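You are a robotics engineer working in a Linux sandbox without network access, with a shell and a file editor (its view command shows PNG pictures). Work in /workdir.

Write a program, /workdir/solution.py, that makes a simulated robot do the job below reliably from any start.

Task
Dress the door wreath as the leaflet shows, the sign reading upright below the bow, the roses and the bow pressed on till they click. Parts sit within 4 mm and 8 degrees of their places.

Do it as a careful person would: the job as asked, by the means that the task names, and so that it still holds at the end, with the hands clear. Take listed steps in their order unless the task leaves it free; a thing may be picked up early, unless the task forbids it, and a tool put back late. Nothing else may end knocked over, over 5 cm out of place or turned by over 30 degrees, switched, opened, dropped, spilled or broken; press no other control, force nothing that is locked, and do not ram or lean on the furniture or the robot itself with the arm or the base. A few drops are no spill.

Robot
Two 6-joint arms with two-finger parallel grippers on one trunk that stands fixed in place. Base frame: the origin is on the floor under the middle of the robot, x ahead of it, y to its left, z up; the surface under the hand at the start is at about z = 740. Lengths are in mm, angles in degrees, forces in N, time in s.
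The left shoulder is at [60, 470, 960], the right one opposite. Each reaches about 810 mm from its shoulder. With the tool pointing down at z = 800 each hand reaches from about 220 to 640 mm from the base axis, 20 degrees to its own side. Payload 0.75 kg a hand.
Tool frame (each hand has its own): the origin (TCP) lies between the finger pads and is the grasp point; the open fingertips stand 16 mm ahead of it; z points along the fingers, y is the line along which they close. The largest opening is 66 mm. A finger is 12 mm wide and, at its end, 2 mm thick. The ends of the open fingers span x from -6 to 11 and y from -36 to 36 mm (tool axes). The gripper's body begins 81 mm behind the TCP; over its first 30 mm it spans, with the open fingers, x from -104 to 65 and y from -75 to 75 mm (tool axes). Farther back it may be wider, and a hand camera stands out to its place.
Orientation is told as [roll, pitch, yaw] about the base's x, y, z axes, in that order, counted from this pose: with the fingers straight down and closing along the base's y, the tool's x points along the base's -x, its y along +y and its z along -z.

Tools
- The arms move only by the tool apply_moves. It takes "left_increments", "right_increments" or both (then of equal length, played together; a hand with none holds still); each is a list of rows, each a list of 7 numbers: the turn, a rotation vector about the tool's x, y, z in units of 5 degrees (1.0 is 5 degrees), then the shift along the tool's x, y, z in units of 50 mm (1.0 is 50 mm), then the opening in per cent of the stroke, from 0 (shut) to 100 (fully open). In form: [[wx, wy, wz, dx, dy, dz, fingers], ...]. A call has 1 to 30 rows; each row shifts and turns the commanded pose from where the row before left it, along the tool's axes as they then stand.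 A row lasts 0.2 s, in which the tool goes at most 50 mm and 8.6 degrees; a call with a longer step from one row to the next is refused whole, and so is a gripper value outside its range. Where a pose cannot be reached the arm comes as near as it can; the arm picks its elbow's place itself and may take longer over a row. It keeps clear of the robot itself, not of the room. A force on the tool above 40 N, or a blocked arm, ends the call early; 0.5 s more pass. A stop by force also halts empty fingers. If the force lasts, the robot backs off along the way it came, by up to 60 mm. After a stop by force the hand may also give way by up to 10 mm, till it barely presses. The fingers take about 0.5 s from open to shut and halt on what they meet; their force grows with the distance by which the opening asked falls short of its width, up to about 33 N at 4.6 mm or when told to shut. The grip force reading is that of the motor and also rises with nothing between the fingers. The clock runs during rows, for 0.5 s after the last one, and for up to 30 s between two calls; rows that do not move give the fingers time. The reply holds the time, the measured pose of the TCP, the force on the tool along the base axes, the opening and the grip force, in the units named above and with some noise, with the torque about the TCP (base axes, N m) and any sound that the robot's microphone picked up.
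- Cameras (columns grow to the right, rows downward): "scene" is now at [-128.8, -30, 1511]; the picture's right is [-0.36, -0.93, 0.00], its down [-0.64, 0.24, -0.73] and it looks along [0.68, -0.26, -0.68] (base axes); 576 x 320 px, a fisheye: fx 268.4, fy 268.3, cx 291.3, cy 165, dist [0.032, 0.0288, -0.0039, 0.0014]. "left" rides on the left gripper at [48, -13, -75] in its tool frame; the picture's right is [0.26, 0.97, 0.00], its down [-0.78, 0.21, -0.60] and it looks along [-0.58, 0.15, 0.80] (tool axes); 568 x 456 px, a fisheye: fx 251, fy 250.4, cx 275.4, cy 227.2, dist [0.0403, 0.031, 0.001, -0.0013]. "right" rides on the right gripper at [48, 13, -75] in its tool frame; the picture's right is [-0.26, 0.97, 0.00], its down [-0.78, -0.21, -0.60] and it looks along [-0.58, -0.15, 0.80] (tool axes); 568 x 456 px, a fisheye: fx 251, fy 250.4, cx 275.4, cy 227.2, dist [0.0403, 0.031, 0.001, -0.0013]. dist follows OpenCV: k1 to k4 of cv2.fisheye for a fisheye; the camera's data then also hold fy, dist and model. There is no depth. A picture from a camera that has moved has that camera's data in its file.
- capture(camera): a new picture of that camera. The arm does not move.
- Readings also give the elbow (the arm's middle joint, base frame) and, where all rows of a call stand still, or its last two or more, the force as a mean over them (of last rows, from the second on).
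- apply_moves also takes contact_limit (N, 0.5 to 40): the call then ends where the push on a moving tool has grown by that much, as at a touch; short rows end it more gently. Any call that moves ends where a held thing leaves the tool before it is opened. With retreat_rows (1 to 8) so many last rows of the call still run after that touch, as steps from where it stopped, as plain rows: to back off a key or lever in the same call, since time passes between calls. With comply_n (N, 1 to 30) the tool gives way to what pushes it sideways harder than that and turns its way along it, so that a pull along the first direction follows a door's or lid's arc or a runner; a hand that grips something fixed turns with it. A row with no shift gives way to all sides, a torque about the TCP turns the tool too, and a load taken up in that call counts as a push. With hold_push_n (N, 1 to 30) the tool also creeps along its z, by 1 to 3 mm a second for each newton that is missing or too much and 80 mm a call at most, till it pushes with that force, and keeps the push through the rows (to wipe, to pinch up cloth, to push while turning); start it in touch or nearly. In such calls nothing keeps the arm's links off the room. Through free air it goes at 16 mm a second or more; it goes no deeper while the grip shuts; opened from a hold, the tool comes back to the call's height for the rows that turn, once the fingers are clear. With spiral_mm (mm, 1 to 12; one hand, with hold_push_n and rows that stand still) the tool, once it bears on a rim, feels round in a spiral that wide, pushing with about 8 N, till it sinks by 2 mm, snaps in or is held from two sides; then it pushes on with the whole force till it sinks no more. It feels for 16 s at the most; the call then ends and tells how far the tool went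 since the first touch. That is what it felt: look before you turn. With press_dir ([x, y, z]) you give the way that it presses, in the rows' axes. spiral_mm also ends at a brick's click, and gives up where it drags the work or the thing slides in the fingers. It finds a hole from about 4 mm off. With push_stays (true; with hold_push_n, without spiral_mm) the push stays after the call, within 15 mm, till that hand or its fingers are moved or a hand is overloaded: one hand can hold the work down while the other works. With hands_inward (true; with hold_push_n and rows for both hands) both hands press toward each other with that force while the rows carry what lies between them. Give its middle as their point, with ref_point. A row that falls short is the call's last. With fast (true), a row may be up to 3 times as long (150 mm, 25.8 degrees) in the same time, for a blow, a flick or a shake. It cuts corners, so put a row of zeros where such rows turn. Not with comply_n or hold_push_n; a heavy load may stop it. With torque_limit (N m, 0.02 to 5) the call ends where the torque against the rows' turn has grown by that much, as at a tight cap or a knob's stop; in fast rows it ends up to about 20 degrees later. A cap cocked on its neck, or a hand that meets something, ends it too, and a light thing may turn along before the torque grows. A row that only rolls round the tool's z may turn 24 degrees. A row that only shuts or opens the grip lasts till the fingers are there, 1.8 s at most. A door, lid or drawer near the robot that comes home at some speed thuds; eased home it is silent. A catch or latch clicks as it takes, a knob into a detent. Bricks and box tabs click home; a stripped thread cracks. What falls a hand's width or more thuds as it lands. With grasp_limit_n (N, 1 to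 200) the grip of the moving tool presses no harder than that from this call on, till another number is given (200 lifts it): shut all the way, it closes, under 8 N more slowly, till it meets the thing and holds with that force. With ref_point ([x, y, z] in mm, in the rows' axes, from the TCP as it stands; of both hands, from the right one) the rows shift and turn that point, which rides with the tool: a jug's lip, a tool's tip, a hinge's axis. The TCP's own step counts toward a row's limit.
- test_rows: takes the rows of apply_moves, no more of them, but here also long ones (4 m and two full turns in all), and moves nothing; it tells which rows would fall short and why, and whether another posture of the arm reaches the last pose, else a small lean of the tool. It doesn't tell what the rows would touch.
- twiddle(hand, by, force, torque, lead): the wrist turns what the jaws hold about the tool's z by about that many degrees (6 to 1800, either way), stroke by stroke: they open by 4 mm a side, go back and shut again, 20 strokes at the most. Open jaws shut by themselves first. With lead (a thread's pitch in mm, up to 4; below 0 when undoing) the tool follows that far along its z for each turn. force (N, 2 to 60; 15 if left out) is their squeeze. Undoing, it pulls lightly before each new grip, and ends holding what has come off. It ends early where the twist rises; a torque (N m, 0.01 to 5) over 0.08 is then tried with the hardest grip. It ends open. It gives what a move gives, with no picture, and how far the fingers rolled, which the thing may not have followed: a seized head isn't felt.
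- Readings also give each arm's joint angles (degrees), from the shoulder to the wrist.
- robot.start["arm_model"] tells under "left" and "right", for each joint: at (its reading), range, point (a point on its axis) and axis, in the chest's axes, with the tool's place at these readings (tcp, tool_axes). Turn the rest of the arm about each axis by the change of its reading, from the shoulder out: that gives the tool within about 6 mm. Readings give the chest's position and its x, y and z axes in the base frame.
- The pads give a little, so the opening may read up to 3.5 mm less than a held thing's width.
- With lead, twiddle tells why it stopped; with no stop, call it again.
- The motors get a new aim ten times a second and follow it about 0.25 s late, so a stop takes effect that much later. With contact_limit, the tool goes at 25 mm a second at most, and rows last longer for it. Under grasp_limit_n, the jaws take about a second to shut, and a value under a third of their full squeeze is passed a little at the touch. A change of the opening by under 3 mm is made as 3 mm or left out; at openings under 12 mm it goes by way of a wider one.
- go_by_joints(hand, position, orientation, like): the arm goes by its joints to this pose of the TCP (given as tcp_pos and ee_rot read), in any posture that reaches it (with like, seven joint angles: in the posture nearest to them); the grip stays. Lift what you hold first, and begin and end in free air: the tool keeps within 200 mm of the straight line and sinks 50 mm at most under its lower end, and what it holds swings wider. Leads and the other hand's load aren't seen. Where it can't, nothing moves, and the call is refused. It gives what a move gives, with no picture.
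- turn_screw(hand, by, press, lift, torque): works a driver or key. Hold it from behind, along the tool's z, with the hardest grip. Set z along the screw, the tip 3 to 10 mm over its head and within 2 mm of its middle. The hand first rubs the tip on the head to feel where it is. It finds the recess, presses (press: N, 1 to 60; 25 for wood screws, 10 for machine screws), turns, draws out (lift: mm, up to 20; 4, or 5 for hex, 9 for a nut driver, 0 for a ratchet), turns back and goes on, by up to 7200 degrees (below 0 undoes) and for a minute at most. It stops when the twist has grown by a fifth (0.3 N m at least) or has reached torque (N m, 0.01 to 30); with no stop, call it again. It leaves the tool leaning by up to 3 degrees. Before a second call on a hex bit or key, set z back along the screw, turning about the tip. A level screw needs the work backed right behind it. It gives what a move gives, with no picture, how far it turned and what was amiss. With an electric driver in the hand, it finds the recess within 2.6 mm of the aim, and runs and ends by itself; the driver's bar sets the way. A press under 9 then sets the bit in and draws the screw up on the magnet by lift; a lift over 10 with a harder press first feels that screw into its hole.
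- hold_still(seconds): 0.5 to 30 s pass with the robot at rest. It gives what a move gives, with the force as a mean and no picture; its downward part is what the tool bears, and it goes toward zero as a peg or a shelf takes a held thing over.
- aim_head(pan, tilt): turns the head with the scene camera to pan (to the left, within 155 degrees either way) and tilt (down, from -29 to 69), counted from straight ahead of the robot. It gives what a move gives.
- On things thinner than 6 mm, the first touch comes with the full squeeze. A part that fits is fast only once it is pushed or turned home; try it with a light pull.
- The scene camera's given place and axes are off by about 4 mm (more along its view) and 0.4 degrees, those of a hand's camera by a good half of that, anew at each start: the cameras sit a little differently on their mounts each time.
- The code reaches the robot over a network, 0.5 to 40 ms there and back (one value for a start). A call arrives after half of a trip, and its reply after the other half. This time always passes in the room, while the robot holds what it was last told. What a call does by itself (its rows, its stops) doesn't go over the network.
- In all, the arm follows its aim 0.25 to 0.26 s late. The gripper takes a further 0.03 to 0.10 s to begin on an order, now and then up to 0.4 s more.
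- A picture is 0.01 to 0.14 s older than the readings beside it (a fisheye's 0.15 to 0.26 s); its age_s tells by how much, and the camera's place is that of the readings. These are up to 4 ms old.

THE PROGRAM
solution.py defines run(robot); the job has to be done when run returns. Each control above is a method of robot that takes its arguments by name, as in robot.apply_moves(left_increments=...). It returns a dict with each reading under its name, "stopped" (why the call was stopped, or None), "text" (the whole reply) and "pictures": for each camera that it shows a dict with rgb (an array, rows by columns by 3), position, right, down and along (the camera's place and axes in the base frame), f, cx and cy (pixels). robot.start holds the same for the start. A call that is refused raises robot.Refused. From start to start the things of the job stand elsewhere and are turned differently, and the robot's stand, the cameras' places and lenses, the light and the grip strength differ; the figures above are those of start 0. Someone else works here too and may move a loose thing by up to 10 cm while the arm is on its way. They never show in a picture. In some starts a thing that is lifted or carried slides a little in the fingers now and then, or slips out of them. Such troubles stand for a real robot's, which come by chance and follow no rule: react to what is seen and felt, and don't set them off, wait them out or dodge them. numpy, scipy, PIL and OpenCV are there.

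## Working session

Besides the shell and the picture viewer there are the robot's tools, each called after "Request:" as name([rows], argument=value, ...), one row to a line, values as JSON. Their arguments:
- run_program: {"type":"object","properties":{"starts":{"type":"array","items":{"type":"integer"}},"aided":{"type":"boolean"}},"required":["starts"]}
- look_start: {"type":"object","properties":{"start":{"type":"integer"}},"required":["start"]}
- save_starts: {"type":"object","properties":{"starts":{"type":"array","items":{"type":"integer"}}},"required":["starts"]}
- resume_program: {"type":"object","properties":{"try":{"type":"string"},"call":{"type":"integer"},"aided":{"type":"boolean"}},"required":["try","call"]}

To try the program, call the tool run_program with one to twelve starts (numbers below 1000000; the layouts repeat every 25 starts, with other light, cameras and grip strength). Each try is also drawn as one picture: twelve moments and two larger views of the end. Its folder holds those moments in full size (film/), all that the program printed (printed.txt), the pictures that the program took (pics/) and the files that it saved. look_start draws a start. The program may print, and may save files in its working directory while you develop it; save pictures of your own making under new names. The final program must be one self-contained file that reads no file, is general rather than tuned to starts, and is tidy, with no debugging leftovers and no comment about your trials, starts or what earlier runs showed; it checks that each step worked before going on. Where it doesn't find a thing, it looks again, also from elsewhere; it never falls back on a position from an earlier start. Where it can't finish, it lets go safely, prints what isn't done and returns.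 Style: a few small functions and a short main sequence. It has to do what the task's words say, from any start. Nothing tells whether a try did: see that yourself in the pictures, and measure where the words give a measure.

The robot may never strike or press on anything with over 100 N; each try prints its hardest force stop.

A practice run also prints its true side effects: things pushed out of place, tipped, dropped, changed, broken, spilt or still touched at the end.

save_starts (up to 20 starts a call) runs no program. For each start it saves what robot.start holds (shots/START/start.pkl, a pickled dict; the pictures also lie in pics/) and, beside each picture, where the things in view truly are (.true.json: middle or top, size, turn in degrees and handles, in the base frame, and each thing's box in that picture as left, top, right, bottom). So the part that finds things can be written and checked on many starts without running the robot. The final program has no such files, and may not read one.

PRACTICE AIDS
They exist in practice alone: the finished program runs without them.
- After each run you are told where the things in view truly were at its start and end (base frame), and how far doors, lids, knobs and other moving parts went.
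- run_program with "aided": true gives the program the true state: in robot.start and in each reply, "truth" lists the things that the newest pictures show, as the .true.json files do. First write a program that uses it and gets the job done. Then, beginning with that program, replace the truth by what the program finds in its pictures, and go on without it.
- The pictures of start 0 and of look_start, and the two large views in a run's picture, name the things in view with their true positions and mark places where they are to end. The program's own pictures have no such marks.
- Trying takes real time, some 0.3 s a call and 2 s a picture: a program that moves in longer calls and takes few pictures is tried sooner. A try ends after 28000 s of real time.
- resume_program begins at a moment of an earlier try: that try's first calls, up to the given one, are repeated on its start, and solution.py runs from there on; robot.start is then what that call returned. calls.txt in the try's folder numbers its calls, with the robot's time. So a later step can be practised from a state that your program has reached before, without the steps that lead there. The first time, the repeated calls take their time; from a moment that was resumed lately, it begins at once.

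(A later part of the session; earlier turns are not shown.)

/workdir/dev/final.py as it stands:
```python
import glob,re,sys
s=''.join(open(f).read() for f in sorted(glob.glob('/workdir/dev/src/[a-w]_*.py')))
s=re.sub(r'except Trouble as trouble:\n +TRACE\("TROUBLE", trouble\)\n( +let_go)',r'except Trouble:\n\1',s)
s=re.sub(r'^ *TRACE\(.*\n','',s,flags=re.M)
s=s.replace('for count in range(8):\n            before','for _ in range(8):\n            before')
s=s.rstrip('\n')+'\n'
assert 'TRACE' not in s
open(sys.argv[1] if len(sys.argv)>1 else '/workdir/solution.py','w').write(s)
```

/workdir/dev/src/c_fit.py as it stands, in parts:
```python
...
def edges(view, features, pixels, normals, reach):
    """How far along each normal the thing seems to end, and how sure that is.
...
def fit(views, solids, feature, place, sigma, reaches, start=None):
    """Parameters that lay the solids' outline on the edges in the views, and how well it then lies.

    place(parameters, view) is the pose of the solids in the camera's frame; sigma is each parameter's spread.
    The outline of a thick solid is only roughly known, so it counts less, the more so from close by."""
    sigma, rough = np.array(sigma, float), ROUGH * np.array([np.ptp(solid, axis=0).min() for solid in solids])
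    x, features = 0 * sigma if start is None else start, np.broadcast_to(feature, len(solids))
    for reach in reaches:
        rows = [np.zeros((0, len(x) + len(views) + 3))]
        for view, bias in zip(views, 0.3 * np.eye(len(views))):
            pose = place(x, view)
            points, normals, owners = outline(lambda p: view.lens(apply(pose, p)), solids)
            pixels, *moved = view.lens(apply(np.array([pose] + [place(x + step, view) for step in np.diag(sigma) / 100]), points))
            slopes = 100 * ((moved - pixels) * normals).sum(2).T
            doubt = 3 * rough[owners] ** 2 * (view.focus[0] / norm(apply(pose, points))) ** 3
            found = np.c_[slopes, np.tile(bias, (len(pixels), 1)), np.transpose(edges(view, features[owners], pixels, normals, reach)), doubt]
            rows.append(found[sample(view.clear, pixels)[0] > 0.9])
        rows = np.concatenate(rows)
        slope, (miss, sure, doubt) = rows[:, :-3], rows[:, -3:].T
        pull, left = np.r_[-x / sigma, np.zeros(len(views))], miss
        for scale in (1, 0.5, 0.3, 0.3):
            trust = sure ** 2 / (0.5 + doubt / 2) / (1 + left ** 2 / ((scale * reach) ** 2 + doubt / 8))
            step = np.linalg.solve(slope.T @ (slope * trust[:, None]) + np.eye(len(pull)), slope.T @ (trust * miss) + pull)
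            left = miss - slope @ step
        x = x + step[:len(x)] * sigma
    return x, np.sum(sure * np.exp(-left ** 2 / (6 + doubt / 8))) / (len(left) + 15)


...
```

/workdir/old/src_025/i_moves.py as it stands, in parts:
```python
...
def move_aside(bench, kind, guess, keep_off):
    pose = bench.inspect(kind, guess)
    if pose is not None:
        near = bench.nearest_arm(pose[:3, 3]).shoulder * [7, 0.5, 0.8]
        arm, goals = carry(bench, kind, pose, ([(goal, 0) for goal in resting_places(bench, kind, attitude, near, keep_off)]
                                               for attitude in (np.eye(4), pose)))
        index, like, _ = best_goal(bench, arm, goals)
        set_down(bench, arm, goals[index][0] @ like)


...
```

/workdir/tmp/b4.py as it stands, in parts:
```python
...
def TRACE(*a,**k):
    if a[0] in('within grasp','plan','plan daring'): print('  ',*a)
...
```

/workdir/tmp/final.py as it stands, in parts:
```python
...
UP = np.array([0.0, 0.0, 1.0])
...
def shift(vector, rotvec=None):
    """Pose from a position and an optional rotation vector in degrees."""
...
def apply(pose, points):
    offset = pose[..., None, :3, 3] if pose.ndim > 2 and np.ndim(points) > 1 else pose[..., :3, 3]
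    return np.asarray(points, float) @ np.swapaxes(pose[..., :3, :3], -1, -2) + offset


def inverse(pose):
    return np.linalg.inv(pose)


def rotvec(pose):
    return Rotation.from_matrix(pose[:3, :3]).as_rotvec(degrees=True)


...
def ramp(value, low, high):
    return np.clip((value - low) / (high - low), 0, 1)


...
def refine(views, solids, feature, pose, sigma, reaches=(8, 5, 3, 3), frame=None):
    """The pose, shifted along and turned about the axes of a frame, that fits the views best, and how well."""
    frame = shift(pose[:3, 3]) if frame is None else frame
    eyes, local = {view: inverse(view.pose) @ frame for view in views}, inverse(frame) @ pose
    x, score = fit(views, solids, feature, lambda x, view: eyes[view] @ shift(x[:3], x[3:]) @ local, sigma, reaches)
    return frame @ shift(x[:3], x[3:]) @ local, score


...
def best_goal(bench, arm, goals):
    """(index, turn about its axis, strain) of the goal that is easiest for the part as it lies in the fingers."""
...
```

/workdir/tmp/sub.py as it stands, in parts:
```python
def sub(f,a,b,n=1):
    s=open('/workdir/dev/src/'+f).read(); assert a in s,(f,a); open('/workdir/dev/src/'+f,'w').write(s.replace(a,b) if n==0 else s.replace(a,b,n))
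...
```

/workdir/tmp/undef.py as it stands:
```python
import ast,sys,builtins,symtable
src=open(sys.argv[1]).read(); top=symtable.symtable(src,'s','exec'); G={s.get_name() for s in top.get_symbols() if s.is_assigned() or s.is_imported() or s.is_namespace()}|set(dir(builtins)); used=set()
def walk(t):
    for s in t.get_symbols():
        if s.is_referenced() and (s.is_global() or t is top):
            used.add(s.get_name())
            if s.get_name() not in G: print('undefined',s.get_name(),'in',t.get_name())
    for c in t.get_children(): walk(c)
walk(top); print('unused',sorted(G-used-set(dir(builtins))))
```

```bash
cd /workdir && sed -n 1080,1400p solution.py
```

```text
    def pinned(self, pegs):
        """Whether something has clicked onto these pegs."""
        return any(kind.clicks and others[0] in pegs for kind, others in self.placed)

    def overhangs(self):
        """Whether the ring lies so far over the board's near edge that pressing a rose on would tip it."""
        return self.missing(WHITE) > 0 and (inverse(self.board) @ self.ring)[0, 3] < -92

    def on_ring(self):
        return [(kind, self.seat(kind, pegs)) for kind, pegs in self.placed]

    def candidates(self, kind):
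        """(rough pose, score) of what looks like a loose part of a kind, the surest first."""
        return sorted(((pose, score) for other, pose, score in self.sightings if other is kind), key=lambda found: -found[1])

    def loose(self):
        return [(kind, pose) for kind in LEAFLET_ORDER for pose, score in self.candidates(kind)[:self.missing(kind)] if score > SURE]

    def forget(self, kind, pose):
        self.sightings = [seen for seen in self.sightings if not same_part(kind, pose, *seen[:2])]

    def take(self, kind, pose):
        """A part has been picked up, from the table or off the ring."""
        self.forget(kind, pose)
        self.placed = [entry for entry, part in zip(self.placed, self.on_ring()) if not same_part(kind, pose, *part)]

    def obstacles(self, kind, pose, within=200):
        """Cylinders around all else that stands near a part."""
        others = [part for part in self.loose() + self.on_ring() if not same_part(kind, pose, *part)]
        fixed = [(self.ring, PEGS, 3, PEG_TOP), (self.board, np.array(BOARD_PINS + BATTENS) @ np.eye(2, 3), 3, BOARD + 8)]
        fixed += [(self.ring, 100 * heading(np.arange(0, 360, 15)), 22, DISC - 4)] * (kind is not VINE)
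        rows = np.concatenate([cylinders(others)] + [[[x, y, radius, top] for x, y, _ in apply(frame, points)]
                                                     for frame, points, radius, top in fixed])
        return rows[norm(rows[:, :2] - pose[:2, 3]) < within] - [0, 0, self.leeway, 0]

    def plausibility(self, kind, places):
        """Less than one on the ring and beyond the board's left, near and far edges, where other things are."""
        x, y, _ = np.moveaxis(apply(inverse(self.board), places), -1, 0)
        on_ring = abs(norm((places - self.ring[:3, 3])[..., :2]) - 100) < 45
        return np.where(on_ring | (x > 190) & (y > -230) | (y > 420) | (x < -190), 0.45 if kind is ROSETTE else 0.5, 1)

    def note(self, arm, views):
        """Take in what an arm's survey shows."""
        self.follow_ring(views, whole=True)
        region = grid(self.board[:3, 3] + [30, -270 * arm.side, 0], (300, 380))
        found = spot(views, region, self.plausibility, {kind: self.missing(kind) for kind in LEAFLET_ORDER}, self.on_ring())
        self.sightings = found + [(kind, pose, score) for kind, pose, score in self.sightings
                                  if arm.side * (pose[1, 3] - self.board[1, 3]) > 40
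                                  and not any(same_part(kind, pose, *seen[:2]) for seen in found)]

    def survey(self, arm, attempt=0):
        middle = self.board[:3, 3] + 10 * UP + 40 * min(attempt, 1) * heading(140 * attempt)
        self.note(arm, survey_views(self.use(arm), middle))

    def marks(self):
        """Solids on the ring, and the feature of each; of the loop only the eye stays put."""
        covered = {peg for _, pegs in self.placed for peg in pegs}
        marks = [(solid + PEGS[peg], whiteness) for peg in range(8) if peg not in covered for solid in PEG.solids]
        return tuple(zip(*marks, *((apply(seat_on_ring(kind, pegs), solid), kind.feature) for kind, pegs in self.placed
                                   for solid in kind.solids[:1 if kind is LOOP else None])))

    def follow_ring(self, views, whole=False):
        """Fit the ring's pose to the views and tell whether it fits; views of the whole ring also show where it has gone."""
        marks = self.marks()

        def tried(place, yaw):
            return refine(views, *marks, shift([*place[:2], DISC]) @ turn("z", yaw), [5, 5, 1, 0.3, 0.3, 3], (12, 8, 5, 3, 3))

        pose, score = tried(self.ring[:3, 3], yaw_of(self.ring))
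        if whole and score < SURE:
            place = ring_centre(views, self.ring[:3, 3], 150)[0]
            pose, score = best([(pose, score + 0.03)] + [tried(place, yaw_of(self.ring) + angle) for angle in range(-21, 22, 7)])
        if score > LIKELY:
            self.ring = top_first(views, pose) if whole and not self.placed else pose
        return score > LIKELY

    def find_ring(self, arm):
        if not self.follow_ring(close_views(arm, self.ring[:3, 3], 230), whole=True):
            raise Trouble("the ring is not in sight")

    def mask(self, views, kinds):
        """Leave the parts of some kinds that are on the ring out of what the views show."""
        for view, (kind, pose) in product(views, self.on_ring()):
            view.hide(pose, kind.solids * (kind in kinds), 4)

    def inspect(self, kind, guess, least=FAINT):
        """The pose of a part as close views show it near a guess, or None where it fits no better than the least score."""
        near = middle_of(kind, guess)
        views = close_views(self.use(self.nearest_arm(near)), near, 200 if kind is SIGN else 150)
        self.mask(views, [kind])
        pose, score = recognise(kind, views, near, self.board, 40 * (norm((near - self.ring[:3, 3])[:2]) < 150))
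        self.forget(kind, guess)
        if score > max(least, LIKELY * (self.plausibility(kind, pose[:3, 3]) < 1)):
            self.forget(kind, pose)
            self.sightings.append((kind, pose, 1))
            return pose


def same_part(kind, pose, other, other_pose):
    return kind.name == other.name and norm((middle_of(kind, pose) - middle_of(other, other_pose))[:2]) < kind.radius + 10


def scene_ring(robot):
    """The ring's middle as the head's camera shows it."""
    for pan, tilt in ((0, 48), (25, 40), (-25, 40)):
        robot.aim_head(pan=pan, tilt=tilt)
        robot.hold_still(seconds=0.5)
        centre, score = ring_centre([View(robot.capture(camera="scene")["pictures"]["scene"])], (490, 0), (250, 350))
        if score > 0.08:
            return centre
    raise Trouble("the ring is not in sight")


def calibrate_arms(bench):
    """Calibrate both arms on the ring and bring them into one frame; all is done anew where the ring has been moved."""
    rings, centre = {}, scene_ring(bench.robot)
    for attempt in range(8):
        arm = next(arm for arm in bench.arms if arm not in rings)
        arm.errors, arm.base = np.zeros(15), np.eye(4)
        views = ring_views(arm, centre)
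        arm.home()
        errors, ring, scores = calibrate(arm, views, centre)
        before, centre = centre, scene_ring(bench.robot)
        if norm(centre - before) > 8:
            rings = {}
        elif min(scores) > 0.3 - 0.07 * attempt:
            arm.errors, rings[arm] = errors, ring
        if len(rings) == 2:
            right, left = bench.arms
            pegs_apart = np.rint((yaw_of(rings[left]) - yaw_of(rings[right])) / 45)
            bench.ring, left.base = rings[right], rings[right] @ turn("z", 45 * pegs_apart) @ inverse(rings[left])
            return
    raise Trouble("the arms could not be calibrated on the ring")


def get_bearings(bench):
    """Calibrate the arms and survey the table; tells whether that worked."""
    try:
        for arm in bench.arms:
            arm.home()
        calibrate_arms(bench)
        views = {arm: survey_views(bench.use(arm), bench.ring[:3, 3] - 15 * UP) for arm in bench.arms}
    except Trouble as trouble:
        print(f"Looking round failed: {trouble}.")
        return False
    bench.board = find_board(sum(views.values(), []), bench.ring[:3, 3])
    for arm in bench.arms:
        bench.note(arm, views[arm])
    return True


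# ---------------------------------------------------------------- handling

SEARCH = [(-1, 0), (-3, 0), (1, 0), (-1, 2), (-1, 0), (-1, -2)]  # mm along and across the line of sight


def grab(arm, kind, tool):
    """Come down from above a tool pose and close the fingers on a part; the loop's wire is only hemmed in."""
    tips = (5, 0, 16)
    arm.settle(hovering(tool), tips, 1.5, 4)
    arm.line(tool, 10, free=False)
    arm.settle(tool, tips, 1.4, 3 if kind.width > 40 else 1.5)
    arm.fingers(kind.width * (kind is WIRE), grasp_limit_n=20 if kind in (SIGN, PEG, LEAF) else 40)
    if abs(arm.width - kind.width) > 3 + kind.width / 10:
        raise Trouble(f"the fingers did not close on the {kind.name} as they should")


def release(arm, kind):
    """Open the fingers, only a little over a flat part, and rise clear of what they held."""
    arm.fingers(min(arm.width + (14 if kind.clicks else 7), 66))
    arm.load = None
    arm.line(arm.raised(hovering(arm.tool()), 0), 10)
    arm.fingers(opening(kind))


def pick(bench, arm, kind, pose, reach, grasp):
    """Take a loose part; reach is the tool's pose in the part's frame, grasp what it is once the part has straightened."""
    bench.failed.append(pose @ reach)
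    bench.use(arm).fingers(opening(kind))
    arm.travel(hovering(pose @ reach))
    view = arm.look()
    seen, score = refine([view], kind.solids, kind.feature, pose, [2, 2, 1, 1, 1, 2], (12, 8, 5, 3), shift(middle_of(kind, pose)))
    if score < FAINT:
        raise Trouble(f"the {kind.name} is no longer where it was")
    grab(arm, kind, seen @ reach)
    bench.take(kind, pose)
    arm.load, arm.origin, arm.glances, arm.clicked = kind, seen, [], False
    arm.held = arm.grasped = squeezed(kind, inverse(arm.tool()) @ seen, grasp)
    arm.line(arm.raised(arm.tool(), arm.tool()[2, 3] + HOVER), 10, free=False)
    arm.look()
    bench.failed.pop()


def steer(arm, goal, within=0.8):
    """Bring the held part to a pose through free air."""
    arm.line(goal @ inverse(arm.held), 10)
    arm.settle(goal @ inverse(arm.held), arm.held[:3, 3], within, 2.5 * within)


def above(arm, goal):
    """How far the held part is above a pose."""
    return (arm.tool() @ arm.held - goal)[2, 3]


def sink(arm, goal):
    """Lower the held part toward a pose; how far it stays above it."""
    arm.line(goal @ inverse(arm.held), 5, free=False)
    return above(arm, goal)


def set_down(bench, arm, goal):
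    """Put the held part down; a place at which something is in the way is not tried again."""
    kind = arm.load
    bench.blocked.append([*middle_of(kind, goal)[:2], 30, DISC])
    arm.travel(lifted(goal, HOVER + 15) @ inverse(arm.held))
    arm.look()
    steer(arm, lifted(goal, 8), 1.5)
    if sink(arm, lifted(goal, -1)) < 1.5:
        sink(arm, lifted(goal, -3))
    release(arm, kind)
    bench.blocked.pop()
    bench.sightings.append((kind, goal, 1))


def press_home(arm, seat):
    """Feel for the hole where the part sits on the tip, then press harder and harder till it clicks; stop where it has missed."""
    if above(arm, seat) > 5:
        arm.seek()
    found = arm.tool()
    with suppress(Trouble):
        for force in (13, 18, 23, 28):
            if not arm.clicked and -6 - force / 10 < above(arm, seat) < 6.5:
                arm.press(found, force)
        arm.follow([arm.joints], free=False)
    return arm.clicked


def slide_home(arm, seat):
    """Lower a part that is on its peg's tip; where it catches on the peg's shoulder, feel for the way on."""
    if arm.load is not SIGN:
        sink(arm, lifted(seat, -0.5))
    for _ in range(3):
        if above(arm, seat) > 3.5:
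            arm.seek()


def approach(bench, arm, local):
    """Go above a tool pose that is given in the ring's frame; a view from there, to which the ring has been fitted."""
    for again in (False, True):
        arm.travel(arm.raised(bench.ring @ local))
        view = arm.look()
        if bench.follow_ring([view]) or again:
            return view
        bench.find_ring(arm)


def thread(bench, arm, pegs, like):
    """Lower the held part onto its pegs. After a miss, aim a little to one side; the loop and the bow need a new grasp then."""
    kind = arm.load
    local, tips = seat_on_ring(kind, pegs) @ like, PEG_TOP - DISC - 11.5 * kind.clicks
    for _ in range(1 if kind in (LOOP, BOW) else 3):
        view = approach(bench, arm, local @ inverse(arm.held))
        steer(arm, lifted(bench.ring @ local, tips + 9), 2)
        bench.follow_ring([view, arm.look()])
        sight = turn("z", bearing((bench.ring @ local - view.pose)[:3, 3]))
        seat = shift(apply(sight, (*SEARCH[bench.misses % len(SEARCH)], 0))) @ bench.ring @ local
        steer(arm, lifted(seat, tips + 5))
        lag = sink(arm, lifted(seat, tips - 9.5))
        if press_home(arm, seat) if kind.clicks else lag < 5.5:
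            bench.misses = 0
            return kind.clicks or slide_home(arm, seat)
        bench.misses += 1
        arm.line(lifted(arm.tool(), tips + 9 - above(arm, seat)), 5, free=False)
    raise Trouble(f"the {kind.name} would not go onto its peg")


def put_back(bench, arm):
    """Set the held part down on a free patch, upright if the arm can, or else where it came from."""
    arm.line(arm.raised(arm.tool()), 15, free=False)
    goals = [(arm.origin, 8)] + [(pose, extra) for attitude, extra in ((LOBES.get(arm.load, np.eye(4)), 0), (arm.tool() @ arm.held, 5))
                                 for pose in resting_places(bench, arm.load, attitude, arm.shoulder * [7, 0.5, 0.8], 4)]
    index, like, cost = best_goal(bench, arm, goals)
    set_down(bench, arm, goals[index][0] @ like)


def let_go(bench):
    """Set down what a hand still holds; ease the fingers, raise the hands, and only then open them wide."""
    for arm in bench.arms:
        if arm.load and not arm.holds():
            x, y, _ = middle_of(arm.load, arm.tool() @ arm.held)
            bench.released[arm.load] = [shift(np.array([x, y, DISC]) - arm.load.middle)]
        for _ in range(3):
            if arm.holds() and not arm.clicked:
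                with suppress(Trouble):
                    put_back(bench, arm)
        arm.load = None
        with suppress(Trouble):
            if arm.opening * 0.66 < arm.width - 2:
                arm.fingers(arm.width + 8)
            arm.travel(arm.raised(arm.tool()))
            arm.fingers(66)


def carry(bench, kind, pose, goal_lists):
    """Pick a part up for one of the (goal, cost); later lists of them count only while the earlier ones are a strain.

    The arm, the index of the goal that suits the part as it lies in the fingers, the goal, and the part's turn there."""
    goals, cost, goal_lists = [], np.inf, filter(None, goal_lists)
    for more in goal_lists:
        goals += more
        arm, reach, grasp, cost = best_grasp(bench, kind, pose, goals)
        if cost < FAIR:
            break
    daring = copy(bench)
    while cost == np.inf and daring.leeway < 18:
        daring.leeway += 9
        arm, reach, grasp, cost = best_grasp(daring, kind, pose, goals or [(pose, 0)])
    if cost == np.inf:
        raise Trouble(f"the {kind.name} is out of reach")
    pick(bench, arm, kind, pose, reach, grasp)
```

```bash
cd /workdir && sed -n 1400,1704p solution.py
```

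```text
    pick(bench, arm, kind, pose, reach, grasp)
    goals[0] = goals[0][0], goals[0][1] + distrust(reach, grasp)
    for more in chain([[]], goal_lists):
        goals += more
        index, like, cost = best_goal(bench, arm, goals)
        if cost < 1.5 * FAIR:
            break
    if cost == np.inf:
        raise Trouble(f"the {kind.name} lies badly in the fingers")
    return arm, index, goals[index][0], like


def move_aside(bench, kind, pose, attitudes, keep_off=(), frame=np.eye(4)):
    """Take a part by a hold in some frame and put it on a free patch, in the first of some attitudes that is easy; where it went."""
    near = bench.nearest_arm(pose[:3, 3]).shoulder * [7, 0.5, 0.8]
    places = ([(goal, 0) for goal in resting_places(bench, kind, attitude @ frame, near, 4, keep_off)] for attitude in attitudes)
    arm, _, goal, like = carry(bench, kind, pose @ frame, places)
    set_down(bench, arm, goal @ like)
    return goal @ inverse(frame)


def move_by_lobe(bench, lobe, pose):
    """Move the tipped bow to where its knot is easier to get at; where it went."""
    places = stopovers(bench, BOW, pose, pose, bench.seat(BOW, *BOW.seats))
    arm, index, goal, _ = carry(bench, lobe, pose @ LOBES[lobe], [[(place @ LOBES[lobe], cost) for place, cost in places]])
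    set_down(bench, arm, goal)
    return places[index][0]


def spin_bow(bench, pose, angle):
    """Spin the bow on its stem by up to an angle: the shut fingers push a lobe or a tail, low down, as far as the arm reaches."""
    arm, tips = bench.use(bench.nearest_arm(pose[:3, 3])), np.array([5, 0, 16])
    sweeps = yaw_of(pose) + np.sign(angle) * np.add.outer((36, 131), np.linspace(0, abs(angle) + 13, 8))
    arc = min(apply(pose, 10 * UP) + 35 * heading(sweeps), key=lambda arc: norm(arc - arm.shoulder).mean())
    paths = leaning(arc, bearing(arc[0] - arm.shoulder), np.arange(20, 60, 5)[:, None]) @ shift(-tips)
    costs = np.maximum.accumulate(strain(bench, arm, PEG, paths, bench.obstacles(BOW, pose)), 1)
    easiest = np.minimum(costs, 2 * HARD).sum(1).argmin()
    path = paths[easiest][costs[easiest] < np.inf]
    if len(path) < 3:
        raise Trouble("the bow is out of reach")
    arm.fingers(0)
    arm.travel(hovering(path[0]))
    arm.settle(hovering(path[0]), tips, 1.5, 4)
    arm.line(path[0], 10, free=False)
    arm.settle(path[0], tips, 2, 2)
    arm.follow(arm.solve(path[1:]), 5, free=False)
    arm.line(path[-1] @ shift([0, 0, -45]), 10)
    arm.fingers(opening(BOW))
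    return pose


def preparation(bench, pose):
    """The step that makes the bow's knot easier to get at, or None where it is best taken as it lies."""
    if tilt_of(pose) > 100:
        return partial(move_aside, bench, STEM, pose, ON_AN_EDGE, frame=STEM_FRAME)
    arm, foot = bench.nearest_arm(pose[:3, 3]), shift(pose[:3, 3])
    takings = {kind: min(table(bench, arm, kind, aim).min() + extra for aim, extra in plays(bench, kind, pose @ frame))
               for kind, frame in {BOW: np.eye(4), **LOBES}.items()}
    steps = [(takings[BOW], None)] + [(takings[lobe] + FAIR, partial(move_by_lobe, bench, lobe, pose)) for lobe in LOBES]
    for angle in (-75, -60, -45, -30, 30, 45, 60, 75):
        spun = table(bench, arm, BOW, foot @ turn("z", angle) @ inverse(foot) @ pose).min()
        steps.append((spun + (EASY if tilt_of(pose) < 10 else HARD), partial(spin_bow, bench, pose, angle)))
    return min(steps, key=lambda step: step[0])[1]


def within_grasp(bench, pose):
    """The bow's pose once a hand can get at its knot: it may have to be turned over, spun round or moved by a lobe first."""
    for _ in range(3):
        step = pose is not None and preparation(bench, pose)
        if not step:
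            break
        pose = bench.inspect(BOW, step())
    return pose


def take_hold(bench, holds, motion=np.eye(4)):
    """Close the fingers on the easiest of some (kind, pose) on the ring, in a way that also suits it after a motion."""
    moved = copy(bench)
    moved.ring = motion @ bench.ring
    costs = [[table(bench, arm, kind, pose) + table(moved, arm, kind, motion @ pose) for kind, pose in holds] for arm in bench.arms]
    side, hold, spin, tilt = np.unravel_index(np.argmin(costs), np.shape(costs))
    arm, (kind, pose) = bench.arms[side], holds[hold]
    if np.min(costs) > 2 * HARD:
        raise Trouble(f"the {kind.name} on the ring is out of reach")
    planned, local = bench.ring, inverse(bench.ring) @ pose @ grasps(kind)[spin, tilt]
    bench.failed.append(bench.ring @ local)
    bench.use(arm).fingers(opening(kind))
    approach(bench, arm, local)
    if norm((bench.ring - planned)[:3, 3]) > 12:
        raise Trouble("the ring has been moved")
    arm.line(hovering(bench.ring @ local))
    grab(arm, kind, bench.ring @ local)
    bench.failed.pop()
    return arm, kind


def twist(bench, kind, pegs, angle):
    """Turn a part on its peg back by the angle that it is off."""
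    others = copy(bench)
    others.placed = [entry for entry in bench.placed if entry != (kind, pegs)]
    arm, handle = take_hold(others, handles(kind, bench.seat(kind, pegs) @ turn("z", angle), bench.pinned(pegs)))
    bench.ring, seat = others.ring, others.seat(kind, pegs)
    arm.line(seat @ turn("z", -angle) @ inverse(seat) @ arm.tool(), 5, free=False)
    release(arm, handle)


def slide_ring(bench, holds, motion):
    """Move the ring on the board by one of some (kind, pose) on it."""
    arm, handle = take_hold(bench, holds, motion)
    arm.line(motion @ arm.tool(), 6, free=False)
    bench.ring = motion @ bench.ring
    release(arm, handle)
    bench.find_ring(arm)


def turn_ring(bench):
    """Turn the bare ring by its vine till its top is the far side."""
    for _ in range(8):
        try:
            bench.find_ring(bench.use(bench.nearest_arm(bench.ring[:3, 3])))
            angle = np.clip(wrap(yaw_of(bench.board) - yaw_of(bench.ring)), -50, 50)
            if abs(angle) < 15:
                return
            holds = [(VINE, bench.ring @ turn("z", 45 * peg + 22.5) @ shift(PEGS[0])) for peg in range(8)]
            slide_ring(bench, holds, bench.ring @ turn("z", angle) @ inverse(bench.ring))
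        except Trouble:
            let_go(bench)


def best_pull(bench, toward, reluctance):
    """(peg, step, cylinders swept, loose parts in the way, gain) of the pull that brings the ring nearest to a place."""
    pulls, centre = [(None, None, None, [], 12)], bench.ring[:3, 3]
    edge = 75 if bench.missing(WHITE) else np.clip(bench.board[0, 3] - 410, 75, 125)
    for peg, length in product(range(8), range(15, 140, 5)):
        step = length * heading(yaw_of(bench.ring) + 45 * peg)
        sweep = np.array([[*(centre + share * step)[:2], 126, DISC] for share in (0.4, 0.7, 1)])
        x, y, _ = apply(inverse(bench.board), centre + step)
        blockers = [part for part in bench.loose() if (gaps(cylinders([part]), sweep) < cylinders([part])[:, 2]).any()]
        if x > -edge and abs(y) < 58 and SIGN not in (kind for kind, _ in blockers):
            gain = norm(centre[:2] - toward) - norm((centre + step)[:2] - toward) + 300 * bench.overhangs()
            pulls.append((peg, step, sweep, blockers, gain - reluctance * len(blockers)))
    return best(pulls)


def draw_ring(bench, toward, reluctance=40):
    """Slide the ring over the free middle of the board toward a place; loose parts in its way are moved first."""
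    for _ in range(3):
        peg, step, sweep, blockers, _ = best_pull(bench, toward, reluctance)
        if peg is None:
            return
        try:
            for kind, guess in blockers:
                pose = bench.inspect(kind, guess)
                if pose is not None:
                    move_aside(bench, kind, pose, (np.eye(4), pose), sweep + [0, 0, 20, 0])
            rose = [(kind, bench.seat(kind, pegs)) for kind, pegs in bench.placed if kind.clicks and peg in pegs]
            slide_ring(bench, rose or [(PEG, bench.ring @ shift(PEGS[peg]))], shift(step))
        except Trouble:
            let_go(bench)


# ------------------------------------------------------------------ the job

def choices(bench, kind, pegs, attempt):
    """Rough poses of the loose parts of a kind; the nearest to the seat comes first, and another on each new attempt."""
    poses = [pose for other, pose in bench.loose() if other is kind]
    poses.sort(key=lambda pose: norm((pose - bench.seat(kind, pegs))[:3, 3]))
    first = attempt % max(len(poses), 1)
    return poses[first:] + poses[:first]


def find(bench, kind, pegs, attempt):
    """The pose of a loose part of a kind; where a look fails, both hands look from other places and less will do."""
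    likely = [bench.nearest_arm(pose[:3, 3]) for pose in choices(bench, kind, pegs, attempt)[:1]]
    for again, arms in enumerate((likely, bench.arms, bench.arms)):
        for arm in arms:
            bench.survey(arm, attempt + again)
        sure = choices(bench, kind, pegs, attempt)
        faint = [pose for pose, _ in bench.candidates(kind)[len(sure):len(sure) + 2 * again]]
        for guess in bench.released.pop(kind, []) + sure + faint:
            pose = bench.inspect(kind, guess, max(0.36 - 0.03 * (attempt + again), FAINT))
            if pose is not None:
                return pose
    raise Trouble(f"no loose {kind.name} is in sight")


def bring_within_reach(bench, kind, pegs, attempt):
    """Draw the ring toward the arm on the part's side where the seat is a strain for it."""
    for pose in choices(bench, kind, pegs, attempt)[:1]:
        arm = bench.nearest_arm(pose[:3, 3])
        costs = {arm: onward(bench, arm, kind, bench.seat(kind, pegs)).min() for arm in bench.arms}
        if costs[arm] > EASY or bench.overhangs():
            draw_ring(bench, (300, -120 * arm.side), 40 if min(costs.values()) < FAIR else 3)


def deliver(bench, kind, pegs, pose):
    """Take a part to its seat, by way of resting places where one grasp does not do.

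    A part creeps round on its peg till another is on it, so it is set straight each time just before."""
    beneath = {BOW: LOOP, RED: ROSETTE}.get(kind)
    for _ in range(4):
        pose = within_grasp(bench, pose) if kind is BOW else pose
        if pose is None or beneath and mount(bench, beneath, pegs) and (beneath, pegs) not in bench.placed:
            break
        seat = bench.seat(kind, pegs)
        attitudes = (np.eye(4), pose) if tilt_of(pose) < 100 else ON_ITS_SIDE
        goal_lists = chain([[(seat, 0)]], (stopovers(bench, kind, attitude, pose, seat) for attitude in attitudes))
        arm, index, goal, like = carry(bench, kind, pose, goal_lists)
        if index == 0:
            thread(bench, arm, pegs, like)
            bench.placed.append((kind, pegs))
            return release(arm, kind)
        set_down(bench, arm, goal @ like)
        pose = bench.inspect(kind, goal @ like)
    raise Trouble(f"the {kind.name} did not get to its peg")


def seen_at_seat(bench, kind, pegs):
    """The pose of a part on its pegs as close views show it, or None; the other hand looks where one fails."""
    middle = middle_of(kind, bench.seat(kind, pegs))
    for arm in sorted(bench.arms, key=lambda arm: norm(arm.tool()[:3, 3] - middle)):
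        views = close_views(bench.use(arm), middle, 200 if kind is SIGN else 150)
        bench.follow_ring(views, whole=True)
        bench.mask(views, [] if kind.clicks else [RED, WHITE, BOW])
        seat = bench.seat(kind, pegs)
        starts = [lifted(seat, 10)] + [seat @ turn("z", angle) for angle in (0, -12, 12, -24, 24)]
        pose, score = best(refine(views, kind.solids, kind.feature, start, [1.5, 1.5, 2, 3, 4, 5]) for start in starts)
        if score > LIKELY:
            return pose


def true_up(bench, kind, pegs):
    """Check a part on the ring: put it on anew where it is not down on its peg, and turn it where it is askew."""
    pinned = bench.pinned(pegs)
    for _ in range(4):
        pose = seen_at_seat(bench, kind, pegs)
        if pose is None:
            bench.placed = [entry for entry in bench.placed if pinned or entry != (kind, pegs)]
            bench.released[kind] = [bench.seat(kind, pegs)]
            raise Trouble(f"the {kind.name} is not seen at its place")
        error = inverse(bench.seat(kind, pegs)) @ pose
        angle = bearing(middle_of(kind, error)) if kind is LOOP else wrap(yaw_of(error), kind.period)
        if not pinned and (norm(error[:3, 3]) > (7 if kind is LOOP else 5) or tilt_of(error) > {LOOP: 15, SIGN: 3}.get(kind, 7)):
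            deliver(bench, kind, pegs, pose)
        elif abs(angle) < (8 if kind.clicks else 3.5 if not pinned else 5 if kind is LOOP else 6.5):
            return
        elif kind.clicks:
            break
        else:
            if kind is LOOP and pinned:
                draw_ring(bench, (300, -120 * bench.nearest_arm(pose[:3, 3]).side))
            twist(bench, kind, pegs, angle)
    raise Trouble(f"the {kind.name} does not lie as it should")


def mount(bench, kind, pegs):
    """Fill one seat or check it, starting anew after whatever goes wrong; what is still amiss then, or None."""
    for attempt in range(8):
        try:
            if (kind, pegs) not in bench.placed:
                bring_within_reach(bench, kind, pegs, attempt)
                deliver(bench, kind, pegs, find(bench, kind, pegs, attempt))
            if kind not in (RED, WHITE):
                true_up(bench, kind, pegs)
            return None
        except Trouble as trouble:
            amiss = str(trouble)
            let_go(bench)
            if attempt > 0 and bench.pinned(pegs):
                break
    return amiss


def dress(bench, amiss):
    """Put the parts on in the leaflet's order; those that can still turn are checked again at the end."""
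    turn_ring(bench)
    draw_ring(bench, (330, 0))
    for kind in (*LEAFLET_ORDER, LOOP, ROSETTE):
        for pegs in kind.seats:
            amiss[kind, pegs] = mount(bench, kind, pegs)
            if (kind, pegs) not in bench.placed:
                return


def report(amiss):
    for (kind, pegs), reason in amiss.items():
        if reason:
            print(f"Not done: the {kind.name} on the {PEG_NAMES[pegs[0]]} peg ({reason}).")
    if not any(amiss.values()):
        print("The wreath is dressed.")


def run(robot):
    bench = Bench(robot)
    amiss = {(kind, pegs): "not put on" for kind in LEAFLET_ORDER for pegs in kind.seats}
    try:
        if any(get_bearings(bench) for _ in range(3)):
            dress(bench, amiss)
    except (ValueError, cv2.error, robot.Refused) as error:
        print(f"The work had to stop: {error}")
        let_go(bench)
    for arm in bench.arms:
        with suppress(Trouble):
            arm.home()
    report(amiss)
```

```bash
cd /workdir && cat tmp/sub.py && python3 - <<'E'
import sys; sys.path.insert(0,'tmp')
from sub import *
sub('c_fit.py','''            found = np.c_[slopes, np.tile(bias, (len(pixels), 1)), np.transpose(edges(view, features[owners], pixels, normals, reach)), doubt]
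''','''            miss, sure = edges(view, features[owners], pixels, normals, reach)
            found = np.c_[slopes, np.tile(bias, (len(pixels), 1)), miss, sure, doubt]
''')
E
grep -n "peak" dev/src/c_fit.py; grep -n -A4 "^def in_hand" dev/src/f_find.py; grep -n -A6 "^def put_back" dev/src/i_moves.py
```

```text
def sub(f,a,b,n=1):
    s=open('/workdir/dev/src/'+f).read(); assert a in s,(f,a); open('/workdir/dev/src/'+f,'w').write(s.replace(a,b) if n==0 else s.replace(a,b,n))
def between(f,a,b,new):
    s=open('/workdir/dev/src/'+f).read(); i=s.index(a); j=s.index(b,i) if b else len(s); open('/workdir/dev/src/'+f,'w').write(s[:i]+new+s[j:])
34:    before, peak, after = (change[:, at + k] for k in (-1, 0, 1))
37:    sure = (peak >= before) * (peak > after) * (peak / (peak + 0.04 + 3 * beyond) + peak / (peak + 0.04) * fall) / 2 * ramp(fall, -0.1, 0.2)
39:    between = 0.5 * (before - after)[best] / np.minimum((before - 2 * peak + after)[best], -1e-6)
47:def in_hand(glances, kind, grasped):
48-    """The pose of a held part in the tool's frame. All glances come from one side, so it stays close to the grasp."""
49-    sigma = np.array([1.1, 0.7, 1.1, *((0.7, 2, 0.7) if kind is SIGN else (3, 0.8, 3))]) / np.sqrt(len(glances))
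50-    pose, score = refine(glances, kind.solids, kind.feature, grasped, sigma, frame=shift(apply(grasped, kind.pinch * UP)))
51-    TRACE("in_hand", kind.name, round(score, 2), (pose - grasped)[:3, 3], rotvec(pose @ inverse(grasped)), draw=(glances[-1:], kind, pose))
133:def put_back(bench, arm):
134-    """Set the held part down on a free patch, upright if the arm can, or else where it came from."""
135-    arm.line(arm.raised(arm.tool()), 15, free=False)
136-    goals = [(arm.origin, 8)] + [(pose, extra) for attitude, extra in ((LOBES.get(arm.load, np.eye(4)), 0), (arm.tool() @ arm.held, 5))
137-                                 for pose in resting_places(bench, arm.load, attitude, arm.shoulder * [7, 0.5, 0.8], 4)]
138-    index, like, cost = best_goal(bench, arm, goals)
139-    TRACE("put back", index, round(cost, 1), goals[index][0][:3, 3])
```

```bash
cd /workdir && python3 - <<'E'
import sys; sys.path.insert(0,'tmp')
from sub import *
sub('c_fit.py','before, peak, after = (change','before, jump, after = (change')
sub('c_fit.py','sure = (peak >= before) * (peak > after) * (peak / (peak + 0.04 + 3 * beyond) + peak / (peak + 0.04) * fall) / 2 * ramp(fall, -0.1, 0.2)',
 'sure = (jump >= before) * (jump > after) * (jump / (jump + 0.04 + 3 * beyond) + jump / (jump + 0.04) * fall) / 2 * ramp(fall, -0.1, 0.2)')
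sub('c_fit.py','(before - 2 * peak + after)','(before - 2 * jump + after)')
sub('f_find.py','''    pose, score = refine(glances, kind.solids, kind.feature, grasped, sigma, frame=shift(apply(grasped, kind.pinch * UP)))
    TRACE("in_hand", kind.name, round(score, 2), (pose - grasped)[:3, 3], rotvec(pose @ inverse(grasped)), draw=(glances[-1:], kind, pose))
    return pose
''','''    return refine(glances, kind.solids, kind.feature, grasped, sigma, frame=shift(apply(grasped, kind.pinch * UP)))[0]
''')
sub('i_moves.py','''    index, like, cost = best_goal(bench, arm, goals)
    TRACE("put back", index, round(cost, 1), goals[index][0][:3, 3])''','''    index, like, _ = best_goal(bench, arm, goals)
    TRACE("put back", index, goals[index][0][:3, 3])''')
E
sed -n 26,42p dev/src/c_fit.py; python3 dev/final.py && python3 tmp/undef.py solution.py; awk 'length>140' solution.py; cp solution.py old/solution_057.py; cp -r dev/src old/src_057
```

```text
    """How far along each normal the thing seems to end, and how sure that is.

    Its edge is a change of colour with calm beyond it, or one at which the thing's feature falls."""
    steps = np.arange(-reach - 3, reach + 8)
    lines = pixels[:, None] + normals[:, None] * steps[:, None]
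    colour = sample(view.layer(np.sqrt), lines)
    inside = sum(sample(view.layer(feature), lines) * (features == feature)[:, None] for feature in set(features))
    change, at = norm(colour[:, 2:] - colour[:, :-2]), np.arange(2 * reach + 1) + 2
    before, jump, after = (change[:, at + k] for k in (-1, 0, 1))
    beyond = np.mean([change[:, at + k] for k in (3, 4, 5, 6)], 0)
    fall = ramp(inside[:, at - 1] - inside[:, at + 3], -0.15, 0.35)
    sure = (jump >= before) * (jump > after) * (jump / (jump + 0.04 + 3 * beyond) + jump / (jump + 0.04) * fall) / 2 * ramp(fall, -0.1, 0.2)
    best = np.arange(len(pixels)), np.argmax(sure * np.exp(-0.5 * (steps[at + 1] / reach) ** 2), 1)
    between = 0.5 * (before - after)[best] / np.minimum((before - 2 * jump + after)[best], -1e-6)
    return best[1] - reach + np.clip(between, -0.5, 0.5), sure[best]


unused ['run']
```

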